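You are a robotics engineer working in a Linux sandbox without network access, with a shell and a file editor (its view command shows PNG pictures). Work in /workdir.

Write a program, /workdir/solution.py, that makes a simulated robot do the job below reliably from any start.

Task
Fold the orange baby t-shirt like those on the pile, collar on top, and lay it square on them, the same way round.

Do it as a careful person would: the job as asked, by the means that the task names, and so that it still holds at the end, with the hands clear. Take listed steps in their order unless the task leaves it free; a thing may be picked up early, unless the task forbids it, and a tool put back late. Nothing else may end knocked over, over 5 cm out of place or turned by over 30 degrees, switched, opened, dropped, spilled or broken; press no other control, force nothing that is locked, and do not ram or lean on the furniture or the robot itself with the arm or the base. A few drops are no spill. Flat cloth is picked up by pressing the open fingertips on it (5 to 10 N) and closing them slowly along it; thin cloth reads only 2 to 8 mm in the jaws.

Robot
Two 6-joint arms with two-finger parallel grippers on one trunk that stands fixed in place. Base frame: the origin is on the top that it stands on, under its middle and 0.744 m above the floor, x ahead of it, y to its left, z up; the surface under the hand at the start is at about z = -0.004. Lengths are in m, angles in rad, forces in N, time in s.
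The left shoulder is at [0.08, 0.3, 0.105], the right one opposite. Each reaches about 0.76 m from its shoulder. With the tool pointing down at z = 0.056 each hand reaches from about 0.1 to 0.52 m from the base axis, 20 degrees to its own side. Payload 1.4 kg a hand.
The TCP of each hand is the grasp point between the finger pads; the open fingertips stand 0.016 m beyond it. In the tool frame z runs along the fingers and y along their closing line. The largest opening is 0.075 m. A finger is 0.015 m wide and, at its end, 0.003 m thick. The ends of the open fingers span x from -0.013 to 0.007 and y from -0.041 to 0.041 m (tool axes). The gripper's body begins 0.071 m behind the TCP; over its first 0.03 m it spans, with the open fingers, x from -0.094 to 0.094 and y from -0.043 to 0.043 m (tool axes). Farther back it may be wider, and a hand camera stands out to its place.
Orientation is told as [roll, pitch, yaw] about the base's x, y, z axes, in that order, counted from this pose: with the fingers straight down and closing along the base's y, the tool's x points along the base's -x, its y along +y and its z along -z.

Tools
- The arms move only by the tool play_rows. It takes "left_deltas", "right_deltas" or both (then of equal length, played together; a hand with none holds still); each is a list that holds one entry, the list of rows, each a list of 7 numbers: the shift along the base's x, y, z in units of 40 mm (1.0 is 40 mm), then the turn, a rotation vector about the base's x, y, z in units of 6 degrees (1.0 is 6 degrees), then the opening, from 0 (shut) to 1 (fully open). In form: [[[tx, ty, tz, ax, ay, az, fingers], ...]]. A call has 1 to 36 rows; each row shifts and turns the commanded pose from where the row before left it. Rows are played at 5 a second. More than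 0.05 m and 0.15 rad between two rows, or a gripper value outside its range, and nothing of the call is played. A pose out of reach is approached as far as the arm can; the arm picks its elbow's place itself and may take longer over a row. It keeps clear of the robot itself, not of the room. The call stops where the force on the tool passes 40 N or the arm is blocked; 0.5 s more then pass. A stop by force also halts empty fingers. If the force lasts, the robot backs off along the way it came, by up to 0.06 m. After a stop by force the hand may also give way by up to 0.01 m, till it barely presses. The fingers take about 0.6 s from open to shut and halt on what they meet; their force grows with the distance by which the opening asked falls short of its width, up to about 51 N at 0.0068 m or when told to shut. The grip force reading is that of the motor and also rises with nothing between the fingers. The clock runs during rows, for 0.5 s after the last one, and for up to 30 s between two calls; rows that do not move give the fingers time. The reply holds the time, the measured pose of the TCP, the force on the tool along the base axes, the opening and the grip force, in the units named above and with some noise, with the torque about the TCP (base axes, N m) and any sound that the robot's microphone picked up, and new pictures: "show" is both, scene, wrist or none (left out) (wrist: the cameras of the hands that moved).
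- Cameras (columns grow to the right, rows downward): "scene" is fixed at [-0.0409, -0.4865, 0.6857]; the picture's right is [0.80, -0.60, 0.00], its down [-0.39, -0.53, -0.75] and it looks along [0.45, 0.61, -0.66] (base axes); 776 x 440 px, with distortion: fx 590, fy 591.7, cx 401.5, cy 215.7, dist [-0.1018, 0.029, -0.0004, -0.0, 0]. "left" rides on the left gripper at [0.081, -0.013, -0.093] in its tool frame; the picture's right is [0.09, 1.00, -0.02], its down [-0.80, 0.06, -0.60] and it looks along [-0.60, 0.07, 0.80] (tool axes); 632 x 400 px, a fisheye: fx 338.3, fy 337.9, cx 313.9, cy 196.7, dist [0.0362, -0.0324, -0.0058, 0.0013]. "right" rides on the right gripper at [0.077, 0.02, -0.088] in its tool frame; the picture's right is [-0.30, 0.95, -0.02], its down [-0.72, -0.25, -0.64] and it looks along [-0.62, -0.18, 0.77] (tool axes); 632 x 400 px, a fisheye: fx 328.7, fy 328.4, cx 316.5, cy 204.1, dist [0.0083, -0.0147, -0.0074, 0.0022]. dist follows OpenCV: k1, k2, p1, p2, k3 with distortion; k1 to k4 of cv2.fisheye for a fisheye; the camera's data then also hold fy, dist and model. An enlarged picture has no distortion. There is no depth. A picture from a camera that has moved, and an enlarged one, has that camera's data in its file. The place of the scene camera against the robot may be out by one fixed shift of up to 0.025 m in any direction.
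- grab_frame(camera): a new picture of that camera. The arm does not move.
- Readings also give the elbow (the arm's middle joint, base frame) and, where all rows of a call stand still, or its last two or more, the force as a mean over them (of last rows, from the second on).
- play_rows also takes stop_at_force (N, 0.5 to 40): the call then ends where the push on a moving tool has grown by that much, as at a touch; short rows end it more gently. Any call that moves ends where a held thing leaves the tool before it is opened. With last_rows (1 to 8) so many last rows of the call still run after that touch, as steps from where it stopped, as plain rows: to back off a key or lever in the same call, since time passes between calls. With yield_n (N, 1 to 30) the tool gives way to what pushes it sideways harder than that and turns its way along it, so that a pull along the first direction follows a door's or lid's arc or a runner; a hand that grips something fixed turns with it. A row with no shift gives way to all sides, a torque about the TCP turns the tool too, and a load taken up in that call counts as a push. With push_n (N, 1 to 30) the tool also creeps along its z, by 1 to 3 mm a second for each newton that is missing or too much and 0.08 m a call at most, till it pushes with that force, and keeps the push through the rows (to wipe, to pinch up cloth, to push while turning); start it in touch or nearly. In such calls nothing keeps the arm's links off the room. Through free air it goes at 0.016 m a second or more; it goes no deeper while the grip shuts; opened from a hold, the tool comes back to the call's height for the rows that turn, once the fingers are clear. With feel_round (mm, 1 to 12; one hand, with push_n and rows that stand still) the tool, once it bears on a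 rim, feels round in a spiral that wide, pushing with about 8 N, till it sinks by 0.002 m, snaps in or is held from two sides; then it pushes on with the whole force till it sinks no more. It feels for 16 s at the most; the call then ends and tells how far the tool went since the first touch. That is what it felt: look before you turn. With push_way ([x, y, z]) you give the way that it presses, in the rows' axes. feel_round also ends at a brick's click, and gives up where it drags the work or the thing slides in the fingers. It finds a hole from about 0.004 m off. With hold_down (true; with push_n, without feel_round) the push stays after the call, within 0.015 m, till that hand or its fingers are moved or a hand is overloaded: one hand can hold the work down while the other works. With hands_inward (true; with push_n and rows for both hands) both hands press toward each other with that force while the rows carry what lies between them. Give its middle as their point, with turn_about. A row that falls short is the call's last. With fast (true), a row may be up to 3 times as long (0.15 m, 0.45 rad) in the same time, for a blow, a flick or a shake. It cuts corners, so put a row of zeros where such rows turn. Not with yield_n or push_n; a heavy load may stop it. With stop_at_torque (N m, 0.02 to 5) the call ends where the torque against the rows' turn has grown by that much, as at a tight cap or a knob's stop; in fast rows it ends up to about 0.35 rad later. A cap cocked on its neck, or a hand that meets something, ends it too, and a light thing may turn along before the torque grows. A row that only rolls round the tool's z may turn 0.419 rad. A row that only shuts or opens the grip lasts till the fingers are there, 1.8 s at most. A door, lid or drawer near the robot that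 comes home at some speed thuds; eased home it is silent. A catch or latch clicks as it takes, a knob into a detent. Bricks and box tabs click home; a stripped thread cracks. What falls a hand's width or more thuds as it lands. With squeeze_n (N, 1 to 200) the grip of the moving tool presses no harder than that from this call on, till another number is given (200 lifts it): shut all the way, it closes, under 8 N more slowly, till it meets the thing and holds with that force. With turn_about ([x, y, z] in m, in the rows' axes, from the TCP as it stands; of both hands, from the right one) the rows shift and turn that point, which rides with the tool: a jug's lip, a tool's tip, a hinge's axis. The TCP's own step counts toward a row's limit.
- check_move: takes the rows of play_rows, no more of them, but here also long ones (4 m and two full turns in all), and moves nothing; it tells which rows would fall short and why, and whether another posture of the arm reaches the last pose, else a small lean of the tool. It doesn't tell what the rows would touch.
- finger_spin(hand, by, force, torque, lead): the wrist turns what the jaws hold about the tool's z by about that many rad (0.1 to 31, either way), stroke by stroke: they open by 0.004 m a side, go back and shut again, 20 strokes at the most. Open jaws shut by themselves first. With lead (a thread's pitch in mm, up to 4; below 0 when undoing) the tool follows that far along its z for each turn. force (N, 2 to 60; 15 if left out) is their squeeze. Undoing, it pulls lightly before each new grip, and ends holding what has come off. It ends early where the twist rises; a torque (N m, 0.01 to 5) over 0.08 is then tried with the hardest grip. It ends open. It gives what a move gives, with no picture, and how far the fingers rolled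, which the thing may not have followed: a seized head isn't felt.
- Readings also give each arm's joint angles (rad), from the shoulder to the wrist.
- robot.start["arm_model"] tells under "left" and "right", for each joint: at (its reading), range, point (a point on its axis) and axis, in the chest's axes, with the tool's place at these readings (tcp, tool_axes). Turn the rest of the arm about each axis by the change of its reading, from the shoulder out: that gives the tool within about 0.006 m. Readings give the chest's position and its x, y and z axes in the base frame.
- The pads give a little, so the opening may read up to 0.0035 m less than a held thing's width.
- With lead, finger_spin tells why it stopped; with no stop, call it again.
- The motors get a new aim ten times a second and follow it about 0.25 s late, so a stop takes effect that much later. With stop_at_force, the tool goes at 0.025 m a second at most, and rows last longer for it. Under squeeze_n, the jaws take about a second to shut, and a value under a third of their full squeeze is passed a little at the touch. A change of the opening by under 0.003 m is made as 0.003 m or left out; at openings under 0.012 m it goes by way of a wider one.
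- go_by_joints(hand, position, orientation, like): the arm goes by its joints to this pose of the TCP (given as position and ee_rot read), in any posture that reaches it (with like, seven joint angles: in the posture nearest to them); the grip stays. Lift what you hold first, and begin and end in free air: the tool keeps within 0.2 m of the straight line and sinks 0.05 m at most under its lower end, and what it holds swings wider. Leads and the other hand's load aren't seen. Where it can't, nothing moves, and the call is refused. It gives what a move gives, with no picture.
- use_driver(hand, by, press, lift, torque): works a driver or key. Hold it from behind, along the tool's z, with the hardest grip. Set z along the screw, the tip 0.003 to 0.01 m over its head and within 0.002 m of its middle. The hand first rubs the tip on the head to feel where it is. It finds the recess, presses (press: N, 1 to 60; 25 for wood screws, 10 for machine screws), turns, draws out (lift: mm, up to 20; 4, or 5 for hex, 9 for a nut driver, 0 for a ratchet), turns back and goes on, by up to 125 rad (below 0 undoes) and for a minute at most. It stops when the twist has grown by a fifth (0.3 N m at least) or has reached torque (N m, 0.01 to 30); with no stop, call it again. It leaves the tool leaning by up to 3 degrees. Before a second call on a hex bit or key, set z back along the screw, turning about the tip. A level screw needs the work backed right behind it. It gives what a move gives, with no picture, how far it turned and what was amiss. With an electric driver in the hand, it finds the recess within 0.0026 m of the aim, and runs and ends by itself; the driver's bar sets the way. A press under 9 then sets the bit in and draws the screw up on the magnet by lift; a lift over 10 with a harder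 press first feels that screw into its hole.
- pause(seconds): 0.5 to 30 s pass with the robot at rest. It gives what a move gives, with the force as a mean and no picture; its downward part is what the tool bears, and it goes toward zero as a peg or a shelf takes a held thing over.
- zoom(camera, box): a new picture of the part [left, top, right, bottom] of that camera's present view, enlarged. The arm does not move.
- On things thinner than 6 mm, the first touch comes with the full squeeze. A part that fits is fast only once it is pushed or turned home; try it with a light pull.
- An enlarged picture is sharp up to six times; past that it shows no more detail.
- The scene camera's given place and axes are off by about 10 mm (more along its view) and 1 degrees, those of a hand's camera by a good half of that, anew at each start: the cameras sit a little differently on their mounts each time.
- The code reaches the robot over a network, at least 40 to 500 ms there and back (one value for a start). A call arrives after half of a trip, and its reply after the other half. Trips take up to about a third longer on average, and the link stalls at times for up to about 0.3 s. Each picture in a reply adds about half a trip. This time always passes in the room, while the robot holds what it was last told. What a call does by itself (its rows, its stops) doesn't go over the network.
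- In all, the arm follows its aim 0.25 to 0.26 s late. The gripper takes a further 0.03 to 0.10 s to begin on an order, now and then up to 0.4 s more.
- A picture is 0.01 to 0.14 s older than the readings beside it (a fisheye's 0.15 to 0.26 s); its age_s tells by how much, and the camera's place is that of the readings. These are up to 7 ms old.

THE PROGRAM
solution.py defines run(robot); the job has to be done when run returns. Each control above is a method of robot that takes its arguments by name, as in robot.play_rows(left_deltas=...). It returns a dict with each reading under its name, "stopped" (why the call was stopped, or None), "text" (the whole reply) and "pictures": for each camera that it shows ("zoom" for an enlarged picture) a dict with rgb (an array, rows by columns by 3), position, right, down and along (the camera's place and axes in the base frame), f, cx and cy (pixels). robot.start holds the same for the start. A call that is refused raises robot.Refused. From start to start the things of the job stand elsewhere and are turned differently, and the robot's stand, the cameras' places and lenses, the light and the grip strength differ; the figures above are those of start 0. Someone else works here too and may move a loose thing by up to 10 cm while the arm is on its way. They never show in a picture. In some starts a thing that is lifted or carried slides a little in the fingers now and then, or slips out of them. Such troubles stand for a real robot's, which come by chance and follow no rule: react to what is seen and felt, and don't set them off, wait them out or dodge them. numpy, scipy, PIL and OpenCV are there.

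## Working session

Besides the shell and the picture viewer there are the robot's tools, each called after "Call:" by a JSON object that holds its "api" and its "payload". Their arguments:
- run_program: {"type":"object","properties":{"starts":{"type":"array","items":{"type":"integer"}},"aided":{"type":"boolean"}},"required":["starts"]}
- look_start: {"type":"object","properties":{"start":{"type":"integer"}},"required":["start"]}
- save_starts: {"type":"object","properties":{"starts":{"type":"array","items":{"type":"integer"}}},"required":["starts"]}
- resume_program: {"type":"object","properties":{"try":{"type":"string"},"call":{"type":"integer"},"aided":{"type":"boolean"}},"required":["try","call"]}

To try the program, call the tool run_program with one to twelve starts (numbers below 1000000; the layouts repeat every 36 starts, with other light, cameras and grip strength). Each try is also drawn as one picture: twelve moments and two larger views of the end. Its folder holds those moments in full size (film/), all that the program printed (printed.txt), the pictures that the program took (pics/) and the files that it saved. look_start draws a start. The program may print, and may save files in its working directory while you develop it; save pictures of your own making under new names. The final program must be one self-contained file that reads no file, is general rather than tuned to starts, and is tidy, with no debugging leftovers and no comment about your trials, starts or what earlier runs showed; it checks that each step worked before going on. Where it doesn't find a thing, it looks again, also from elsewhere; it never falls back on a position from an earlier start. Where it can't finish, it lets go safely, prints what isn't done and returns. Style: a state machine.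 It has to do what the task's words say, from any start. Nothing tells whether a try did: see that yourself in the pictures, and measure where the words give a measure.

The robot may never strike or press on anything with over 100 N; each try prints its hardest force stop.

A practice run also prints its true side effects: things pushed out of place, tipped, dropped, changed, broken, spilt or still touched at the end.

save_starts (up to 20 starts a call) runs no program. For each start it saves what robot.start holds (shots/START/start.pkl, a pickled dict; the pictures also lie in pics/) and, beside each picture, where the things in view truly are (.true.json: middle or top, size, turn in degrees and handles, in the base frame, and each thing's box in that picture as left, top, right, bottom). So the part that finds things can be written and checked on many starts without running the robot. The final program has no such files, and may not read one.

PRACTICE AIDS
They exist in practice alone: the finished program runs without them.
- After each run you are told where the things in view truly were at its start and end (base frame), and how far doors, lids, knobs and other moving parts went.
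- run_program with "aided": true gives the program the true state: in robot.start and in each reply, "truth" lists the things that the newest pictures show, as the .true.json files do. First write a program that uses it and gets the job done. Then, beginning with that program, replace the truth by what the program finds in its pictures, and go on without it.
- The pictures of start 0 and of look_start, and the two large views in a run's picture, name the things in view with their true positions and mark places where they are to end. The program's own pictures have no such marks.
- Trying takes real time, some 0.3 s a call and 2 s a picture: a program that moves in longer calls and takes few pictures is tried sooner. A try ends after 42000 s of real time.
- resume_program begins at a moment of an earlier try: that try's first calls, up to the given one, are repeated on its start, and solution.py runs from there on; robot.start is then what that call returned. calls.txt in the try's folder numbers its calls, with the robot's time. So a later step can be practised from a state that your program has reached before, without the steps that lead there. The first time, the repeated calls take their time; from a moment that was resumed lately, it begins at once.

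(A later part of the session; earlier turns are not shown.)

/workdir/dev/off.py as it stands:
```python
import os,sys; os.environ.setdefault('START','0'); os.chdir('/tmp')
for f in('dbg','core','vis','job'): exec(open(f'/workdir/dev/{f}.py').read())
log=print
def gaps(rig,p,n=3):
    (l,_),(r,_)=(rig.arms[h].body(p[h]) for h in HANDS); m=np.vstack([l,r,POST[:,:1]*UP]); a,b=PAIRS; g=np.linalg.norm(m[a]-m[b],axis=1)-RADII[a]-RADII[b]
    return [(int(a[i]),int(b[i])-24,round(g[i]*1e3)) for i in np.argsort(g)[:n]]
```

```bash
cd /workdir && for d in runs/070_*; do echo "${d##*start}($(( ${d##*start} % 36 ))) $(grep -hE '^(touch|shut)' $d/log.txt | tail -2 | tr '\n' ' ') $(grep -h '^seen\|!!\|^??' $d/log.txt | tr '\n' ' ' | cut -c1-150)"; done; python3 dev/ev.py 070 6 230 | cut -c1-200
```

```text
793(1) touch [-1,-3,3] [0,0,1] shut l 6.7 [-7,1,1] [2,0,2] F 21  seen [3,5,-4,-5] 0.68 0 
794(2) touch [-1,-4,4] [0,-1,1] shut l 7.0 [-9,2,2] [3,0,2] F 21  seen [3,-1,2,-5] 0.77 0 
796(4) touch [-2,-3,3] [-1,0,1] shut l 7.0 [-10,4,2] [2,0,2] F 21  seen [3,-1,-4,-14] 0.71 0 
803(11) touch [0,-4,3] [0,0,1] shut l 6.8 [-8,1,2] [3,0,2] F 20  seen [-3,-1,5,-11] 0.72 0 
807(15) touch [-2,-4,3] [0,0,1] shut l 7.0 [-10,1,2] [3,0,2] F 20  seen [-12,-4,5,-5] 0.71 0 
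808(16) touch [-1,-5,1] [-1,-1,1] shut l 7.7 [-8,2,0] [2,0,2] F 20  seen [3,-4,-4,-5] 0.74 0 
816(24) touch [0,-3,2] [0,0,1] shut l 6.8 [-10,4,1] [3,0,2] F 18  seen [-9,-7,14,4] 0.71 92 
830(2) touch [-2,-3,3] [1,0,1] shut l 6.6 [-11,3,2] [3,0,3] F 20  seen [-3,-1,-1,-11] 0.7 0 
832(4) touch [-2,-2,4] [-1,0,1] shut l 7.4 [-12,6,3] [1,0,1] F 21  seen [-6,8,-1,-14] 0.71 360 
866(2) touch [-1,-4,3] [-1,0,0] shut l 7.0 [-15,4,0] [3,0,2] F 20  seen [3,-4,-7,-5] 0.7 0 
868(4) touch [-3,-2,4] [-1,0,1] shut l 7.1 [-12,5,3] [2,1,2] F 19  seen [3,5,-4,-8] 0.73 0 
904(4) touch [-2,-2,5] [-2,0,0] shut l 6.9 [-12,5,3] [1,0,1] F 18  seen [3,2,-1,-11] 0.71 0 
793(1) 1 0 d 87 150,150,150 w 6.7 seen [3,5,-4,-5] | hem -79,-37 -92,42 sl -3,-45 -29,26 n -82,0 c 3,0 top 30 pe [2,-2,-10,-1]
794(2) 1 0 d 87 152,142,129 w 7.0 seen [3,-1,2,-5] | hem -71,-25 -75,27 sl 10,-49 -33,39 n -78,15 c 12,1 top 30 pe [12,-7,-10,-1]
796(4) 1 0 d 87 161,150,136 w 7.0 seen [3,-1,-4,-14] | hem -75,-35 -72,30 sl 6,-43 -33,39 n -82,1 c 9,-4 top 33 pe [9,-11,-4,0]
803(11) 1 -60 d 87 149,136,120 w 6.8 seen [-3,-1,5,-11] | hem -63,-16 -65,34 sl 24,-47 -42,41 n -86,3 c 12,2 top 31 pe [6,5,-3,0]
807(15) 1 0 d 87 153,145,135 w 7.0 seen [-12,-4,5,-5] | hem -68,-12 -72,39 sl 14,-36 -33,40 n -72,2 c 14,3 top 29 pe [5,5,-14,-2]
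808(16) 1 0 d 87 155,144,128 w 7.7 seen [3,-4,-4,-5] | hem -70,-8 -81,26 sl 1,-38 -29,29 n -84,8 c 5,3 top 28 pe [-1,-1,-6,0]
816(24) 1 -60 d 87 150,149,147 w 6.8 seen [-9,-7,14,4] | hem -51,-35 -56,34 sl 23,-35 -11,42 n -76,9 c 21,8 top 32 pe [4,10,-5,0]
830(2) 1 0 d 87 152,142,128 w 6.6 seen [-3,-1,-1,-11] | hem -73,-22 -73,28 sl 21,-34 -29,37 n -79,8 c 11,-2 top 30 pe [12,-7,-9,-1]
832(4) 1 0 d 87 157,147,132 w 7.4 seen [-6,8,-1,-14] | hem -69,-17 -78,17 sl 38,-42 -27,20 n -75,1 c 12,-4 top 28 pe [8,-10,-7,0]
866(2) 1 0 d 87 151,143,132 w 7.0 seen [3,-4,-7,-5] | hem -78,-23 -87,31 sl 6,-53 -28,35 n -81,13 c 5,-1 top 32 pe [14,-7,-4,-1]
868(4) 1 0 d 87 155,143,125 w 7.1 seen [3,5,-4,-8] | hem -81,-23 -78,36 sl 21,-29 -40,33 n -83,-2 c 5,-3 top 28 pe [6,-11,-9,0]
904(4) 1 0 d 87 161,148,130 w 6.9 seen [3,2,-1,-11] | hem -74,-34 -76,19 sl 30,-37 -29,21 n -82,4 c 9,-5 top 29 pe [8,-11,-9,0]
```

View /workdir/dev/m.png

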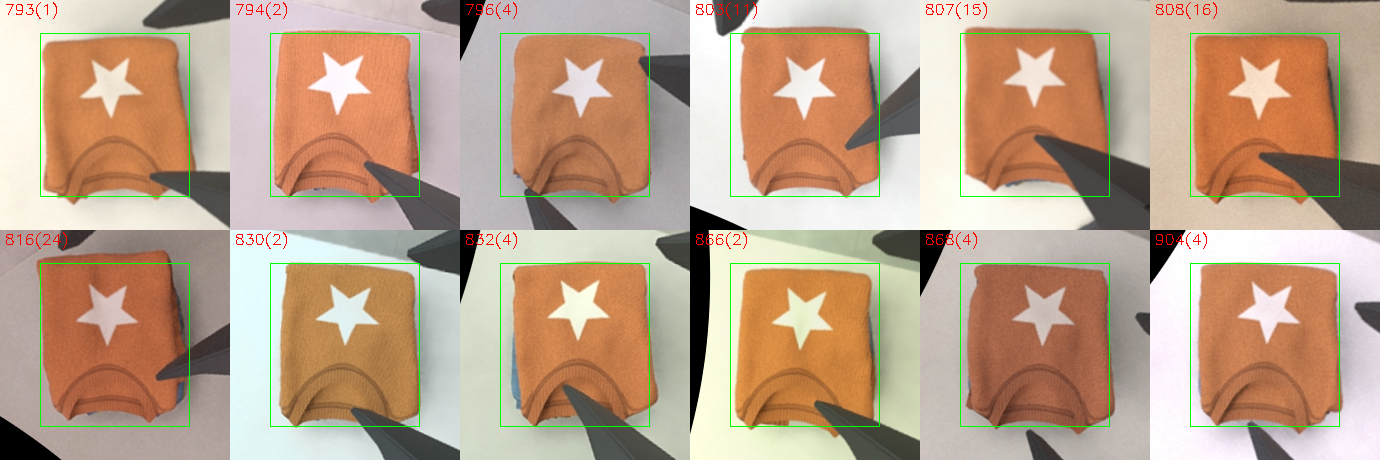

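```bash
cd /workdir && bash dev/final.sh && awk 'length>120' solution.py; grep -nE '[^.]log\(|\bD\.|true_top|#DEV|truth|open\(' solution.py; python3 -m pyflakes solution.py 2>&1 | head; mkdir -p dev_v9 && cp dev/core.py dev/vis.py dev/job.py dev_v9/ && cp solution.py dev_v9/final.py; wc -l solution.py
```

```text
python3.13: No module named pyflakes
1095 solution.py
```

Call:
{"api": "run_program", "payload": {"starts": [1092,1093,1094,1095,1096,1097,1098,1099,1100,1101,1102,1103]}}

```text
start 1092: the program ran to its end; ended at 188 s after 90 calls; force stops 0; side effects: none; picture: runs/071_start1092/film.png
truly, at the start (base frame, m): orange baby t-shirt middle [0.292, -0.086, -0.007], its own corners (two of the hem, then the upper outer ends) [[0.48, -0.213, -0.007], [0.468, 0.056, -0.005], [0.196, 0.119, -0.007], [0.214, -0.298, -0.006]], the middle of its top edge [0.131, -0.093, -0.008], 100% lying open; folded blue baby t-shirt middle [0.269, 0.312, 0.041], turned 64.0 degrees; folded yellow baby t-shirt middle [0.266, 0.318, 0.021], turned 65.0 degrees; folded green baby t-shirt middle [0.273, 0.319, 0.0], turned 62.0 degrees
truly, at the end (base frame, m): orange baby t-shirt middle [0.28, 0.31, 0.063], its own corners (two of the hem, then the upper outer ends) [[0.203, 0.315, 0.058], [0.221, 0.375, 0.056], [0.239, 0.316, 0.058], [0.271, 0.343, 0.063]], the middle of its top edge [0.201, 0.346, 0.052], 28% lying open; folded blue baby t-shirt middle [0.269, 0.312, 0.041], turned 64.0 degrees; folded yellow baby t-shirt middle [0.266, 0.318, 0.021], turned 65.0 degrees; folded green baby t-shirt middle [0.273, 0.319, 0.0], turned 62.0 degrees
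The shirt is folded and lies on the pile.

start 1093: the program ran to its end; ended at 158 s after 91 calls; force stops 0; side effects: none; picture: runs/071_start1093/film.png
truly, at the start (base frame, m): orange baby t-shirt middle [0.252, 0.06, -0.006], its own corners (two of the hem, then the upper outer ends) [[0.438, -0.069, -0.007], [0.43, 0.2, -0.004], [0.158, 0.266, -0.006], [0.171, -0.152, -0.006]], the middle of its top edge [0.092, 0.055, -0.007], 100% lying open; folded blue baby t-shirt middle [0.355, 0.361, 0.041], turned 111.0 degrees; folded yellow baby t-shirt middle [0.353, 0.354, 0.021], turned 112.0 degrees; folded green baby t-shirt middle [0.356, 0.36, 0.001], turned 109.0 degrees
truly, at the end (base frame, m): orange baby t-shirt middle [0.361, 0.364, 0.063], its own corners (two of the hem, then the upper outer ends) [[0.304, 0.295, 0.065], [0.276, 0.346, 0.06], [0.377, 0.317, 0.06], [0.306, 0.38, 0.066]], the middle of its top edge [0.272, 0.344, 0.062], 28% lying open; folded blue baby t-shirt middle [0.355, 0.361, 0.041], turned 111.0 degrees; folded yellow baby t-shirt middle [0.353, 0.354, 0.021], turned 112.0 degrees; folded green baby t-shirt middle [0.356, 0.36, 0.001], turned 109.0 degrees
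The shirt is folded and lies on the pile.

start 1094: the program ran to its end; ended at 187 s after 90 calls; force stops 0; side effects: none; picture: runs/071_start1094/film.png
truly, at the start (base frame, m): orange baby t-shirt middle [0.248, 0.08, -0.006], its own corners (two of the hem, then the upper outer ends) [[0.4, -0.088, -0.006], [0.453, 0.176, -0.004], [0.204, 0.302, -0.005], [0.121, -0.108, -0.005]], the middle of its top edge [0.09, 0.112, -0.006], 100% lying open; folded blue baby t-shirt middle [0.266, 0.434, 0.042], turned 81.0 degrees; folded yellow baby t-shirt middle [0.262, 0.432, 0.022], turned 82.0 degrees; folded green baby t-shirt middle [0.269, 0.439, 0.002], turned 80.0 degrees
truly, at the end (base frame, m): orange baby t-shirt middle [0.269, 0.436, 0.064], its own corners (two of the hem, then the upper outer ends) [[0.194, 0.427, 0.066], [0.188, 0.47, 0.061], [0.259, 0.386, 0.061], [0.243, 0.458, 0.064]], the middle of its top edge [0.18, 0.45, 0.06], 27% lying open; folded blue baby t-shirt middle [0.266, 0.434, 0.042], turned 81.0 degrees; folded yellow baby t-shirt middle [0.262, 0.432, 0.022], turned 82.0 degrees
The shirt is folded and lies on the pile.

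start 1095: the program ran to its end; ended at 185 s after 90 calls; force stops 0; side effects: none; picture: runs/071_start1095/film.png
truly, at the start (base frame, m): orange baby t-shirt middle [0.321, 0.013, -0.001], its own corners (two of the hem, then the upper outer ends) [[0.544, -0.024, -0.001], [0.422, 0.216, 0.001], [0.148, 0.16, 0.0], [0.337, -0.213, 0.0]], the middle of its top edge [0.177, -0.059, -0.001], 100% lying open; folded blue baby t-shirt middle [0.257, 0.374, 0.047], turned 61.0 degrees; folded yellow baby t-shirt middle [0.253, 0.373, 0.027], turned 62.0 degrees; folded green baby t-shirt middle [0.261, 0.374, 0.007], turned 59.0 degrees
truly, at the end (base frame, m): orange baby t-shirt middle [0.271, 0.376, 0.069], its own corners (two of the hem, then the upper outer ends) [[0.206, 0.41, 0.067], [0.214, 0.446, 0.066], [0.233, 0.337, 0.069], [0.247, 0.414, 0.069]], the middle of its top edge [0.196, 0.418, 0.064], 28% lying open; folded blue baby t-shirt middle [0.257, 0.374, 0.047], turned 61.0 degrees; folded yellow baby t-shirt middle [0.253, 0.373, 0.027], turned 62.0 degrees
The shirt is folded and lies on the pile.

start 1096: the program ran to its end; ended at 159 s after 90 calls; force stops 0; side effects: none; picture: runs/071_start1096/film.png
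truly, at the start (base frame, m): orange baby t-shirt middle [0.243, 0.023, -0.002], its own corners (two of the hem, then the upper outer ends) [[0.369, -0.165, -0.002], [0.46, 0.088, 0.0], [0.231, 0.249, -0.001], [0.09, -0.144, -0.001]], the middle of its top edge [0.092, 0.077, -0.003], 100% lying open; folded blue baby t-shirt middle [0.258, 0.385, 0.046], turned 50.0 degrees; folded yellow baby t-shirt middle [0.254, 0.383, 0.026], turned 51.0 degrees; folded green baby t-shirt middle [0.262, 0.383, 0.006], turned 48.0 degrees
truly, at the end (base frame, m): orange baby t-shirt middle [0.269, 0.387, 0.066], its own corners (two of the hem, then the upper outer ends) [[0.17, 0.409, 0.066], [0.234, 0.466, 0.065], [0.236, 0.4, 0.061], [0.241, 0.421, 0.066]], the middle of its top edge [0.209, 0.447, 0.063], 30% lying open; folded blue baby t-shirt middle [0.258, 0.385, 0.046], turned 50.0 degrees; folded yellow baby t-shirt middle [0.254, 0.383, 0.026], turned 51.0 degrees; folded green baby t-shirt middle [0.262, 0.383, 0.006], turned 48.0 degrees
The shirt is folded and lies on the pile.

start 1097: the program ran to its end; ended at 167 s after 90 calls; force stops 0; side effects: none; picture: runs/071_start1097/film.png
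truly, at the start (base frame, m): orange baby t-shirt middle [0.353, 0.083, -0.006], its own corners (two of the hem, then the upper outer ends) [[0.53, -0.058, -0.006], [0.539, 0.211, -0.004], [0.272, 0.295, -0.005], [0.258, -0.123, -0.005]], the middle of its top edge [0.192, 0.088, -0.007], 100% lying open; folded blue baby t-shirt middle [0.381, 0.434, 0.042], turned 83.0 degrees; folded yellow baby t-shirt middle [0.377, 0.432, 0.022], turned 84.0 degrees; folded green baby t-shirt middle [0.383, 0.439, 0.002], turned 82.0 degrees
truly, at the end (base frame, m): orange baby t-shirt middle [0.39, 0.434, 0.063], its own corners (two of the hem, then the upper outer ends) [[0.305, 0.428, 0.065], [0.311, 0.463, 0.062], [0.379, 0.404, 0.061], [0.351, 0.483, 0.066]], the middle of its top edge [0.299, 0.436, 0.066], 28% lying open; folded blue baby t-shirt middle [0.381, 0.434, 0.042], turned 83.0 degrees; folded yellow baby t-shirt middle [0.377, 0.432, 0.022], turned 84.0 degrees; folded green baby t-shirt middle [0.383, 0.439, 0.002], turned 82.0 degrees
The shirt is folded and lies on the pile.

start 1098: the program ran to its end; ended at 166 s after 90 calls; force stops 0; side effects: none; picture: runs/071_start1098/film.png
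truly, at the start (base frame, m): orange baby t-shirt middle [0.266, 0.055, 0.0], its own corners (two of the hem, then the upper outer ends) [[0.425, -0.106, 0.0], [0.466, 0.16, 0.002], [0.211, 0.275, 0.001], [0.147, -0.138, 0.001]], the middle of its top edge [0.107, 0.08, 0.0], 100% lying open; folded blue baby t-shirt middle [0.204, 0.494, 0.048], turned 57.0 degrees; folded yellow baby t-shirt middle [0.201, 0.492, 0.028], turned 58.0 degrees; folded green baby t-shirt middle [0.209, 0.493, 0.008], turned 56.0 degrees
truly, at the end (base frame, m): orange baby t-shirt middle [0.218, 0.49, 0.069], its own corners (two of the hem, then the upper outer ends) [[0.137, 0.521, 0.073], [0.146, 0.55, 0.072], [0.177, 0.449, 0.068], [0.213, 0.524, 0.071]], the middle of its top edge [0.153, 0.54, 0.075], 27% lying open
The shirt is folded and lies on the pile.

start 1099: the program ran to its end; ended at 171 s after 93 calls; force stops 0; side effects: none; picture: runs/071_start1099/film.png
truly, at the start (base frame, m): orange baby t-shirt middle [0.302, 0.106, -0.004], its own corners (two of the hem, then the upper outer ends) [[0.496, -0.012, -0.004], [0.471, 0.256, -0.002], [0.196, 0.307, -0.003], [0.234, -0.11, -0.003]], the middle of its top edge [0.142, 0.092, -0.004], 100% lying open; folded blue baby t-shirt middle [0.353, 0.526, 0.044], turned 70.0 degrees; folded yellow baby t-shirt middle [0.35, 0.531, 0.024], turned 72.0 degrees; folded green baby t-shirt middle [0.357, 0.535, 0.004], turned 69.0 degrees
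truly, at the end (base frame, m): orange baby t-shirt middle [0.366, 0.517, 0.065], its own corners (two of the hem, then the upper outer ends) [[0.276, 0.508, 0.058], [0.31, 0.582, 0.059], [0.352, 0.471, 0.063], [0.348, 0.557, 0.067]], the middle of its top edge [0.284, 0.564, 0.056], 28% lying open
The shirt is folded and lies on the pile.

start 1100: the program ran to its end; ended at 179 s after 91 calls; force stops 0; side effects: none; picture: runs/071_start1100/film.png
truly, at the start (base frame, m): orange baby t-shirt middle [0.323, -0.058, -0.008], its own corners (two of the hem, then the upper outer ends) [[0.522, -0.166, -0.008], [0.484, 0.101, -0.006], [0.206, 0.137, -0.007], [0.265, -0.277, -0.007]], the middle of its top edge [0.163, -0.081, -0.008], 100% lying open; folded blue baby t-shirt middle [0.281, 0.366, 0.04], turned 119.0 degrees; folded yellow baby t-shirt middle [0.282, 0.363, 0.02], turned 120.0 degrees; folded green baby t-shirt middle [0.283, 0.369, 0.0], turned 117.0 degrees
truly, at the end (base frame, m): orange baby t-shirt middle [0.291, 0.374, 0.062], its own corners (two of the hem, then the upper outer ends) [[0.234, 0.313, 0.059], [0.216, 0.368, 0.055], [0.314, 0.332, 0.06], [0.239, 0.372, 0.064]], the middle of its top edge [0.207, 0.332, 0.052], 29% lying open; folded blue baby t-shirt middle [0.281, 0.366, 0.04], turned 119.0 degrees
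The shirt is folded and lies on the pile.

start 1101: the program ran to its end; ended at 152 s after 90 calls; force stops 0; side effects: none; picture: runs/071_start1101/film.png
truly, at the start (base frame, m): orange baby t-shirt middle [0.286, 0.005, -0.002], its own corners (two of the hem, then the upper outer ends) [[0.41, -0.185, -0.002], [0.503, 0.068, 0.0], [0.276, 0.231, -0.001], [0.132, -0.161, -0.001]], the middle of its top edge [0.135, 0.06, -0.002], 100% lying open; folded blue baby t-shirt middle [0.246, 0.398, 0.046], turned 108.0 degrees; folded yellow baby t-shirt middle [0.244, 0.388, 0.026], turned 110.0 degrees; folded green baby t-shirt middle [0.247, 0.396, 0.006], turned 107.0 degrees
truly, at the end (base frame, m): orange baby t-shirt middle [0.259, 0.403, 0.067], its own corners (two of the hem, then the upper outer ends) [[0.196, 0.315, 0.061], [0.164, 0.412, 0.066], [0.257, 0.366, 0.065], [0.217, 0.409, 0.067]], the middle of its top edge [0.177, 0.378, 0.062], 29% lying open; folded blue baby t-shirt middle [0.246, 0.398, 0.046], turned 108.0 degrees; folded yellow baby t-shirt middle [0.244, 0.388, 0.026], turned 110.0 degrees; folded green baby t-shirt middle [0.247, 0.396, 0.006], turned 107.0 degrees
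The shirt is folded and lies on the pile.

start 1102: the program ran to its end; ended at 156 s after 90 calls; force stops 0; side effects: none; picture: runs/071_start1102/film.png
truly, at the start (base frame, m): orange baby t-shirt middle [0.255, -0.032, -0.002], its own corners (two of the hem, then the upper outer ends) [[0.466, -0.116, -0.003], [0.397, 0.145, 0.0], [0.117, 0.148, -0.002], [0.224, -0.257, -0.002]], the middle of its top edge [0.1, -0.073, -0.003], 100% lying open; folded blue baby t-shirt middle [0.238, 0.324, 0.045], turned 77.0 degrees; folded yellow baby t-shirt middle [0.234, 0.329, 0.025], turned 78.0 degrees; folded green baby t-shirt middle [0.241, 0.334, 0.005], turned 75.0 degrees
truly, at the end (base frame, m): orange baby t-shirt middle [0.256, 0.321, 0.068], its own corners (two of the hem, then the upper outer ends) [[0.19, 0.314, 0.065], [0.185, 0.37, 0.063], [0.234, 0.274, 0.064], [0.222, 0.377, 0.07]], the middle of its top edge [0.166, 0.34, 0.057], 27% lying open; folded blue baby t-shirt middle [0.238, 0.324, 0.045], turned 77.0 degrees; folded yellow baby t-shirt middle [0.234, 0.329, 0.025], turned 78.0 degrees; folded green baby t-shirt middle [0.241, 0.334, 0.005], turned 75.0 degrees
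The shirt is folded and lies on the pile.

start 1103: the program ran to its end; ended at 153 s after 90 calls; force stops 0; side effects: none; picture: runs/071_start1103/film.png
truly, at the start (base frame, m): orange baby t-shirt middle [0.258, 0.063, 0.002], its own corners (two of the hem, then the upper outer ends) [[0.417, -0.098, 0.002], [0.458, 0.168, 0.004], [0.203, 0.282, 0.003], [0.139, -0.131, 0.003]], the middle of its top edge [0.099, 0.087, 0.001], 100% lying open; folded blue baby t-shirt middle [0.303, 0.398, 0.05], turned 86.0 degrees; folded yellow baby t-shirt middle [0.296, 0.392, 0.03], turned 87.0 degrees; folded green baby t-shirt middle [0.303, 0.399, 0.01], turned 85.0 degrees
truly, at the end (base frame, m): orange baby t-shirt middle [0.302, 0.399, 0.071], its own corners (two of the hem, then the upper outer ends) [[0.225, 0.375, 0.073], [0.219, 0.438, 0.069], [0.282, 0.347, 0.07], [0.276, 0.422, 0.071]], the middle of its top edge [0.213, 0.409, 0.067], 28% lying open; folded blue baby t-shirt middle [0.303, 0.398, 0.05], turned 86.0 degrees; folded yellow baby t-shirt middle [0.296, 0.392, 0.03], turned 87.0 degrees; folded green baby t-shirt middle [0.303, 0.399, 0.01], turned 85.0 degrees
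The shirt is folded and lies on the pile.
```

```bash
cd /workdir && python3 dev/fv.py 071 4 300; python3 dev/fv3.py 071
```

```text
1092 [189,155] 5deg; 1093 [183,157] -3deg; 1094 [195,162] 3deg; 1095 [178,159] -3deg; 1096 [178,178] -3deg; 1097 [165,146] 4deg; 1098 no star; 1099 [181,150] 1deg; 1100 [179,153] 2deg; 1101 [174,162] -1deg; 1102 no star; 1103 [176,150] 5deg
1092 size [184,154] pile [174,159] turn 1
1093 size [183,157] pile [168,155] turn 5
1094 size [194,158] pile [185,165] turn 6
1095 size [177,158] pile [167,160] turn 1
1096 size [178,177] pile [164,155] turn -6
1097 size [162,146] pile [159,150] turn 7
1098 -
1099 size [180,152] pile [169,153] turn -4
1100 size [177,153] pile [172,157] turn -1
1101 size [175,162] pile [169,154] turn 4
1102 -
1103 size [172,145] pile [160,149] turn -1
```

View /workdir/dev/m.png

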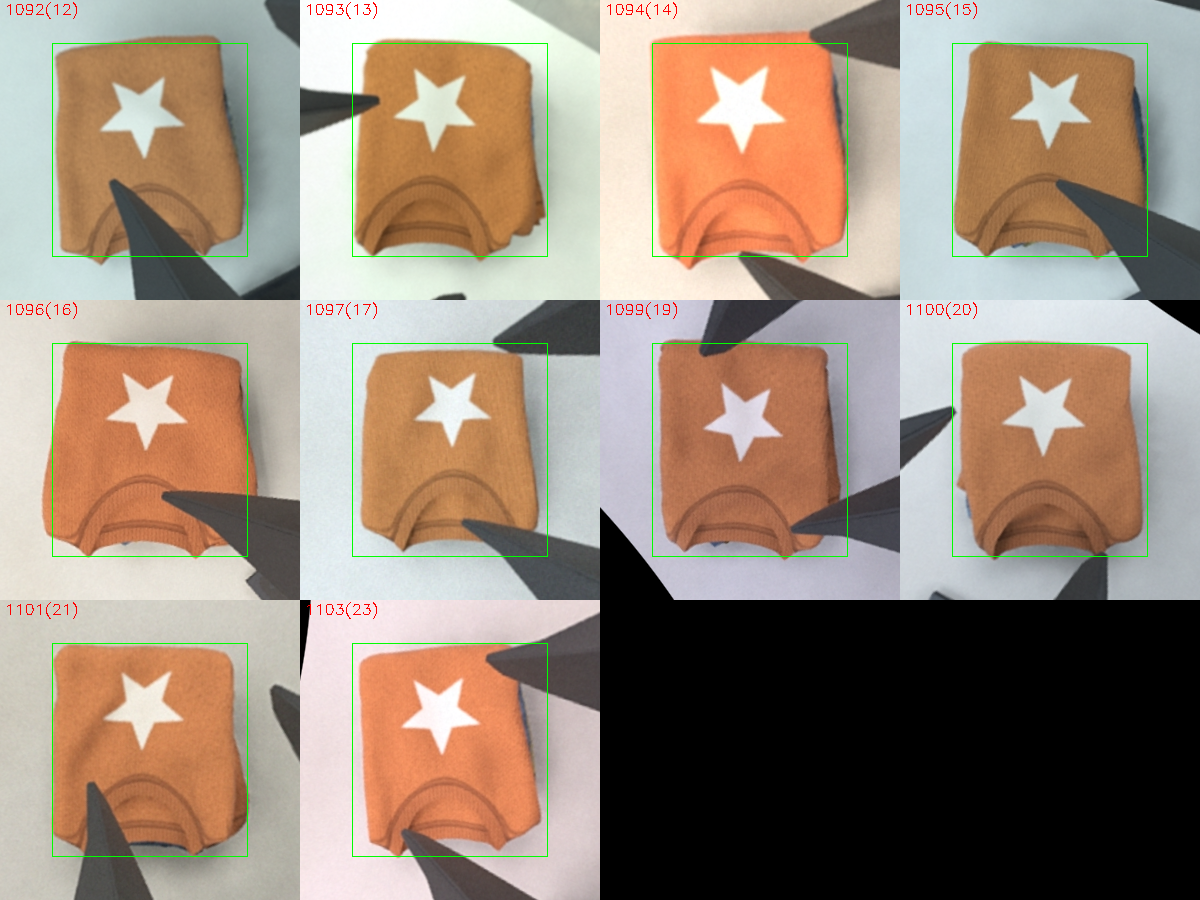

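```bash
cd /workdir && cat > dev/raw.py <<'E'
import sys,glob,cv2,numpy as np
ims=[cv2.imread(sorted(glob.glob(f'/workdir/runs/{a}/pics/*_left.png'))[-1])[:330,90:540] for a in sys.argv[1:]]
cv2.imwrite('/workdir/dev/m.png',np.hstack(ims))
E
python3 dev/raw.py 071_start1098 071_start1102
```

```text
(no output)
```

View /workdir/dev/m.png

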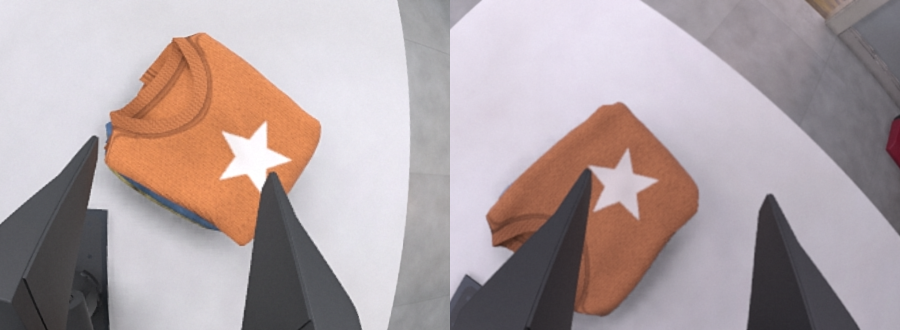

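Call:
{"api": "run_program", "payload": {"starts": [1104,1105,1106,1107,1108,1109,1110,1111,1112,1113,1114,1115]}}

```text
start 1104: the program ran to its end; ended at 166 s after 96 calls; force stops 0; side effects: none; picture: runs/072_start1104/film.png
truly, at the start (base frame, m): orange baby t-shirt middle [0.258, 0.062, -0.001], its own corners (two of the hem, then the upper outer ends) [[0.361, -0.139, -0.001], [0.48, 0.102, 0.001], [0.272, 0.289, 0.0], [0.086, -0.086, 0.0]], the middle of its top edge [0.113, 0.134, -0.002], 100% lying open; folded blue baby t-shirt middle [0.559, 0.287, 0.047], turned 16.0 degrees; folded yellow baby t-shirt middle [0.555, 0.288, 0.027], turned 17.0 degrees; folded green baby t-shirt middle [0.562, 0.283, 0.007], turned 15.0 degrees
truly, at the end (base frame, m): orange baby t-shirt middle [0.567, 0.27, 0.068], its own corners (two of the hem, then the upper outer ends) [[0.502, 0.331, 0.064], [0.586, 0.369, 0.063], [0.528, 0.255, 0.066], [0.591, 0.308, 0.069]], the middle of its top edge [0.545, 0.36, 0.059], 29% lying open; folded blue baby t-shirt middle [0.559, 0.287, 0.047], turned 16.0 degrees; folded yellow baby t-shirt middle [0.555, 0.288, 0.027], turned 17.0 degrees; folded green baby t-shirt middle [0.562, 0.283, 0.007], turned 15.0 degrees
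The shirt is folded and lies on the pile.

start 1105: the program ran to its end; ended at 186 s after 90 calls; force stops 0; side effects: none; picture: runs/072_start1105/film.png
truly, at the start (base frame, m): orange baby t-shirt middle [0.316, 0.02, -0.006], its own corners (two of the hem, then the upper outer ends) [[0.447, -0.165, -0.006], [0.531, 0.09, -0.004], [0.299, 0.246, -0.005], [0.167, -0.151, -0.005]], the middle of its top edge [0.164, 0.071, -0.007], 100% lying open; folded blue baby t-shirt middle [0.365, 0.418, 0.042], turned 90.0 degrees; folded yellow baby t-shirt middle [0.359, 0.409, 0.022], turned 91.0 degrees; folded green baby t-shirt middle [0.364, 0.417, 0.001], turned 88.0 degrees
truly, at the end (base frame, m): orange baby t-shirt middle [0.371, 0.419, 0.063], its own corners (two of the hem, then the upper outer ends) [[0.298, 0.381, 0.062], [0.289, 0.453, 0.06], [0.348, 0.387, 0.061], [0.316, 0.437, 0.059]], the middle of its top edge [0.283, 0.43, 0.058], 30% lying open
The shirt is folded and lies on the pile.

start 1106: the program ran to its end; ended at 186 s after 90 calls; force stops 0; side effects: none; picture: runs/072_start1106/film.png
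truly, at the start (base frame, m): orange baby t-shirt middle [0.306, 0.033, -0.002], its own corners (two of the hem, then the upper outer ends) [[0.521, -0.039, -0.002], [0.438, 0.217, 0.0], [0.159, 0.205, -0.001], [0.287, -0.192, -0.001]], the middle of its top edge [0.153, -0.016, -0.002], 100% lying open; folded blue baby t-shirt middle [0.251, 0.464, 0.046], turned 82.0 degrees; folded yellow baby t-shirt middle [0.246, 0.469, 0.026], turned 83.0 degrees; folded green baby t-shirt middle [0.253, 0.474, 0.006], turned 81.0 degrees
truly, at the end (base frame, m): orange baby t-shirt middle [0.256, 0.468, 0.067], its own corners (two of the hem, then the upper outer ends) [[0.167, 0.454, 0.066], [0.174, 0.498, 0.066], [0.245, 0.433, 0.067], [0.209, 0.49, 0.07]], the middle of its top edge [0.173, 0.488, 0.068], 28% lying open
The shirt is folded and lies on the pile.

start 1107: the program ran to its end; ended at 172 s after 90 calls; force stops 0; side effects: none; picture: runs/072_start1107/film.png
truly, at the start (base frame, m): orange baby t-shirt middle [0.366, 0.113, 0.0], its own corners (two of the hem, then the upper outer ends) [[0.578, 0.036, 0.0], [0.502, 0.294, 0.002], [0.222, 0.289, 0.001], [0.341, -0.112, 0.001]], the middle of its top edge [0.211, 0.068, 0.0], 100% lying open; folded blue baby t-shirt middle [0.331, 0.44, 0.048], turned 102.0 degrees; folded yellow baby t-shirt middle [0.327, 0.43, 0.028], turned 104.0 degrees; folded green baby t-shirt middle [0.331, 0.439, 0.008], turned 101.0 degrees
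truly, at the end (base frame, m): orange baby t-shirt middle [0.342, 0.446, 0.07], its own corners (two of the hem, then the upper outer ends) [[0.279, 0.416, 0.068], [0.254, 0.453, 0.066], [0.337, 0.404, 0.069], [0.287, 0.461, 0.074]], the middle of its top edge [0.255, 0.437, 0.064], 28% lying open; folded blue baby t-shirt middle [0.331, 0.44, 0.048], turned 102.0 degrees; folded yellow baby t-shirt middle [0.327, 0.43, 0.028], turned 104.0 degrees; folded green baby t-shirt middle [0.331, 0.439, 0.008], turned 101.0 degrees
The shirt is folded and lies on the pile.

start 1108: the program ran to its end; ended at 193 s after 91 calls; force stops 0; side effects: none; picture: runs/072_start1108/film.png
truly, at the start (base frame, m): orange baby t-shirt middle [0.268, -0.005, -0.001], its own corners (two of the hem, then the upper outer ends) [[0.475, -0.096, -0.001], [0.417, 0.166, 0.001], [0.137, 0.18, 0.0], [0.228, -0.228, 0.0]], the middle of its top edge [0.111, -0.04, -0.001], 100% lying open; folded blue baby t-shirt middle [0.404, 0.412, 0.047], turned 125.0 degrees; folded yellow baby t-shirt middle [0.405, 0.409, 0.027], turned 126.0 degrees; folded green baby t-shirt middle [0.406, 0.417, 0.007], turned 123.0 degrees
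truly, at the end (base frame, m): orange baby t-shirt middle [0.414, 0.423, 0.069], its own corners (two of the hem, then the upper outer ends) [[0.365, 0.365, 0.072], [0.342, 0.398, 0.068], [0.435, 0.387, 0.072], [0.35, 0.439, 0.071]], the middle of its top edge [0.34, 0.372, 0.06], 27% lying open; folded blue baby t-shirt middle [0.404, 0.412, 0.047], turned 125.0 degrees; folded yellow baby t-shirt middle [0.405, 0.409, 0.027], turned 126.0 degrees; folded green baby t-shirt middle [0.406, 0.417, 0.007], turned 123.0 degrees
The shirt is folded and lies on the pile.

start 1109: the program ran to its end; ended at 154 s after 90 calls; force stops 0; side effects: none; picture: runs/072_start1109/film.png
truly, at the start (base frame, m): orange baby t-shirt middle [0.357, 0.122, -0.003], its own corners (two of the hem, then the upper outer ends) [[0.539, -0.013, -0.004], [0.539, 0.257, -0.001], [0.269, 0.331, -0.003], [0.269, -0.087, -0.003]], the middle of its top edge [0.196, 0.122, -0.004], 100% lying open; folded blue baby t-shirt middle [0.44, 0.491, 0.044], turned 116.0 degrees; folded yellow baby t-shirt middle [0.439, 0.483, 0.024], turned 117.0 degrees; folded green baby t-shirt middle [0.441, 0.489, 0.004], turned 114.0 degrees
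truly, at the end (base frame, m): orange baby t-shirt middle [0.454, 0.503, 0.066], its own corners (two of the hem, then the upper outer ends) [[0.41, 0.449, 0.062], [0.382, 0.492, 0.059], [0.465, 0.456, 0.067], [0.393, 0.515, 0.069]], the middle of its top edge [0.362, 0.466, 0.056], 29% lying open
The shirt is folded and lies on the pile.

start 1110: the program ran to its end; ended at 151 s after 90 calls; force stops 0; side effects: none; picture: runs/072_start1110/film.png
truly, at the start (base frame, m): orange baby t-shirt middle [0.291, 0.085, -0.006], its own corners (two of the hem, then the upper outer ends) [[0.474, -0.048, -0.006], [0.472, 0.221, -0.004], [0.201, 0.293, -0.005], [0.205, -0.125, -0.005]], the middle of its top edge [0.13, 0.084, -0.007], 100% lying open; folded blue baby t-shirt middle [0.303, 0.522, 0.042], turned 116.0 degrees; folded yellow baby t-shirt middle [0.303, 0.516, 0.022], turned 117.0 degrees; folded green baby t-shirt middle [0.305, 0.523, 0.002], turned 115.0 degrees
truly, at the end (base frame, m): orange baby t-shirt middle [0.315, 0.529, 0.063], its own corners (two of the hem, then the upper outer ends) [[0.258, 0.466, 0.061], [0.221, 0.522, 0.061], [0.335, 0.481, 0.061], [0.278, 0.533, 0.063]], the middle of its top edge [0.23, 0.501, 0.058], 28% lying open
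The shirt is folded and lies on the pile.

start 1111: the program ran to its end; ended at 167 s after 91 calls; force stops 0; side effects: none; picture: runs/072_start1111/film.png
truly, at the start (base frame, m): orange baby t-shirt middle [0.284, 0.16, 0.001], its own corners (two of the hem, then the upper outer ends) [[0.471, 0.032, 0.001], [0.462, 0.301, 0.003], [0.19, 0.366, 0.002], [0.204, -0.052, 0.002]], the middle of its top edge [0.124, 0.155, 0.0], 100% lying open; folded blue baby t-shirt middle [0.289, 0.557, 0.049], turned 72.0 degrees; folded yellow baby t-shirt middle [0.284, 0.56, 0.029], turned 73.0 degrees; folded green baby t-shirt middle [0.292, 0.563, 0.009], turned 70.0 degrees
truly, at the end (base frame, m): orange baby t-shirt middle [0.299, 0.561, 0.071], its own corners (two of the hem, then the upper outer ends) [[0.223, 0.559, 0.066], [0.236, 0.618, 0.064], [0.286, 0.53, 0.069], [0.267, 0.615, 0.077]], the middle of its top edge [0.211, 0.599, 0.06], 30% lying open
The shirt is folded and lies on the pile.

start 1112: the program ran to its end; ended at 177 s after 90 calls; force stops 0; side effects: none; picture: runs/072_start1112/film.png
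truly, at the start (base frame, m): orange baby t-shirt middle [0.296, 0.015, -0.006], its own corners (two of the hem, then the upper outer ends) [[0.462, -0.139, -0.006], [0.491, 0.128, -0.003], [0.232, 0.232, -0.005], [0.185, -0.183, -0.005]], the middle of its top edge [0.136, 0.033, -0.006], 100% lying open; folded blue baby t-shirt middle [0.339, 0.296, 0.042], turned 82.0 degrees; folded yellow baby t-shirt middle [0.335, 0.301, 0.022], turned 83.0 degrees; folded green baby t-shirt middle [0.342, 0.306, 0.002], turned 80.0 degrees
truly, at the end (base frame, m): orange baby t-shirt middle [0.351, 0.294, 0.064], its own corners (two of the hem, then the upper outer ends) [[0.272, 0.27, 0.064], [0.271, 0.342, 0.061], [0.332, 0.261, 0.061], [0.312, 0.323, 0.064]], the middle of its top edge [0.263, 0.314, 0.059], 29% lying open; folded blue baby t-shirt middle [0.339, 0.296, 0.042], turned 82.0 degrees; folded yellow baby t-shirt middle [0.335, 0.301, 0.022], turned 83.0 degrees; folded green baby t-shirt middle [0.342, 0.306, 0.002], turned 80.0 degrees
The shirt is folded and lies on the pile.

start 1113: the program ran to its end; ended at 153 s after 90 calls; force stops 0; side effects: none; picture: runs/072_start1113/film.png
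truly, at the start (base frame, m): orange baby t-shirt middle [0.387, 0.106, -0.003], its own corners (two of the hem, then the upper outer ends) [[0.589, 0.004, -0.003], [0.543, 0.269, -0.001], [0.265, 0.297, -0.002], [0.336, -0.115, -0.002]], the middle of its top edge [0.228, 0.078, -0.003], 100% lying open; folded blue baby t-shirt middle [0.392, 0.454, 0.045], turned 73.0 degrees; folded yellow baby t-shirt middle [0.387, 0.459, 0.025], turned 74.0 degrees; folded green baby t-shirt middle [0.395, 0.462, 0.005], turned 71.0 degrees
truly, at the end (base frame, m): orange baby t-shirt middle [0.406, 0.458, 0.067], its own corners (two of the hem, then the upper outer ends) [[0.333, 0.462, 0.064], [0.328, 0.502, 0.064], [0.383, 0.409, 0.071], [0.375, 0.51, 0.07]], the middle of its top edge [0.325, 0.491, 0.065], 26% lying open; folded blue baby t-shirt middle [0.392, 0.454, 0.045], turned 73.0 degrees; folded yellow baby t-shirt middle [0.387, 0.459, 0.025], turned 74.0 degrees; folded green baby t-shirt middle [0.395, 0.462, 0.005], turned 71.0 degrees
The shirt is folded and lies on the pile.

start 1114: the program ran to its end; ended at 185 s after 91 calls; force stops 0; side effects: none; picture: runs/072_start1114/film.png
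truly, at the start (base frame, m): orange baby t-shirt middle [0.332, -0.011, -0.001], its own corners (two of the hem, then the upper outer ends) [[0.527, -0.125, -0.001], [0.498, 0.143, 0.001], [0.221, 0.187, 0.0], [0.267, -0.228, 0.0]], the middle of its top edge [0.172, -0.029, -0.001], 100% lying open; folded blue baby t-shirt middle [0.32, 0.349, 0.047], turned 110.0 degrees; folded yellow baby t-shirt middle [0.318, 0.339, 0.027], turned 111.0 degrees
truly, at the end (base frame, m): orange baby t-shirt middle [0.334, 0.359, 0.069], its own corners (two of the hem, then the upper outer ends) [[0.28, 0.301, 0.066], [0.26, 0.347, 0.068], [0.328, 0.306, 0.069], [0.279, 0.37, 0.07]], the middle of its top edge [0.244, 0.339, 0.06], 28% lying open; folded blue baby t-shirt middle [0.32, 0.349, 0.047], turned 110.0 degrees; folded yellow baby t-shirt middle [0.318, 0.339, 0.027], turned 111.0 degrees
The shirt is folded and lies on the pile.

start 1115: the program ran to its end; ended at 172 s after 90 calls; force stops 0; side effects: none; picture: runs/072_start1115/film.png
truly, at the start (base frame, m): orange baby t-shirt middle [0.265, 0.006, 0.001], its own corners (two of the hem, then the upper outer ends) [[0.433, -0.146, 0.001], [0.459, 0.122, 0.003], [0.198, 0.222, 0.002], [0.158, -0.194, 0.002]], the middle of its top edge [0.105, 0.021, 0.001], 100% lying open; folded blue baby t-shirt middle [0.301, 0.403, 0.049], turned 95.0 degrees; folded yellow baby t-shirt middle [0.296, 0.393, 0.029], turned 96.0 degrees; folded green baby t-shirt middle [0.301, 0.4, 0.009], turned 94.0 degrees
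truly, at the end (base frame, m): orange baby t-shirt middle [0.307, 0.4, 0.071], its own corners (two of the hem, then the upper outer ends) [[0.239, 0.37, 0.07], [0.222, 0.413, 0.068], [0.31, 0.366, 0.072], [0.251, 0.422, 0.078]], the middle of its top edge [0.215, 0.396, 0.068], 29% lying open; folded blue baby t-shirt middle [0.301, 0.403, 0.049], turned 95.0 degrees; folded yellow baby t-shirt middle [0.296, 0.393, 0.029], turned 96.0 degrees; folded green baby t-shirt middle [0.301, 0.4, 0.009], turned 94.0 degrees
The shirt is folded and lies on the pile.
```

```bash
cd /workdir; python3 dev/fv.py 072 4 300; python3 dev/fv3.py 072
```

```text
1104 [174,152] 2deg; 1105 [186,177] 7deg; 1106 [169,158] -1deg; 1107 [177,160] -0deg; 1108 [200,156] 1deg; 1109 [194,155] -1deg; 1110 [186,155] -1deg; 1111 [187,165] 4deg; 1112 [174,159] 0deg; 1113 [179,152] 3deg; 1114 [200,161] -2deg; 1115 [201,175] 8deg
1104 size [174,152] pile [158,151] turn 2
1105 size [182,179] pile [180,163] turn 6
1106 size [172,157] pile [166,155] turn 4
1107 size [179,160] pile [173,160] turn 1
1108 size [201,155] pile [192,170] turn 1
1109 size [196,155] pile [172,157] turn 2
1110 size [188,155] pile [172,160] turn 2
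1111 size [189,158] pile [180,162] turn -2
1112 size [174,159] pile [161,151] turn 2
1113 size [175,150] pile [172,159] turn 3
1114 size [197,161] pile [171,155] turn -0
1115 size [192,161] pile [178,165] turn 3
```

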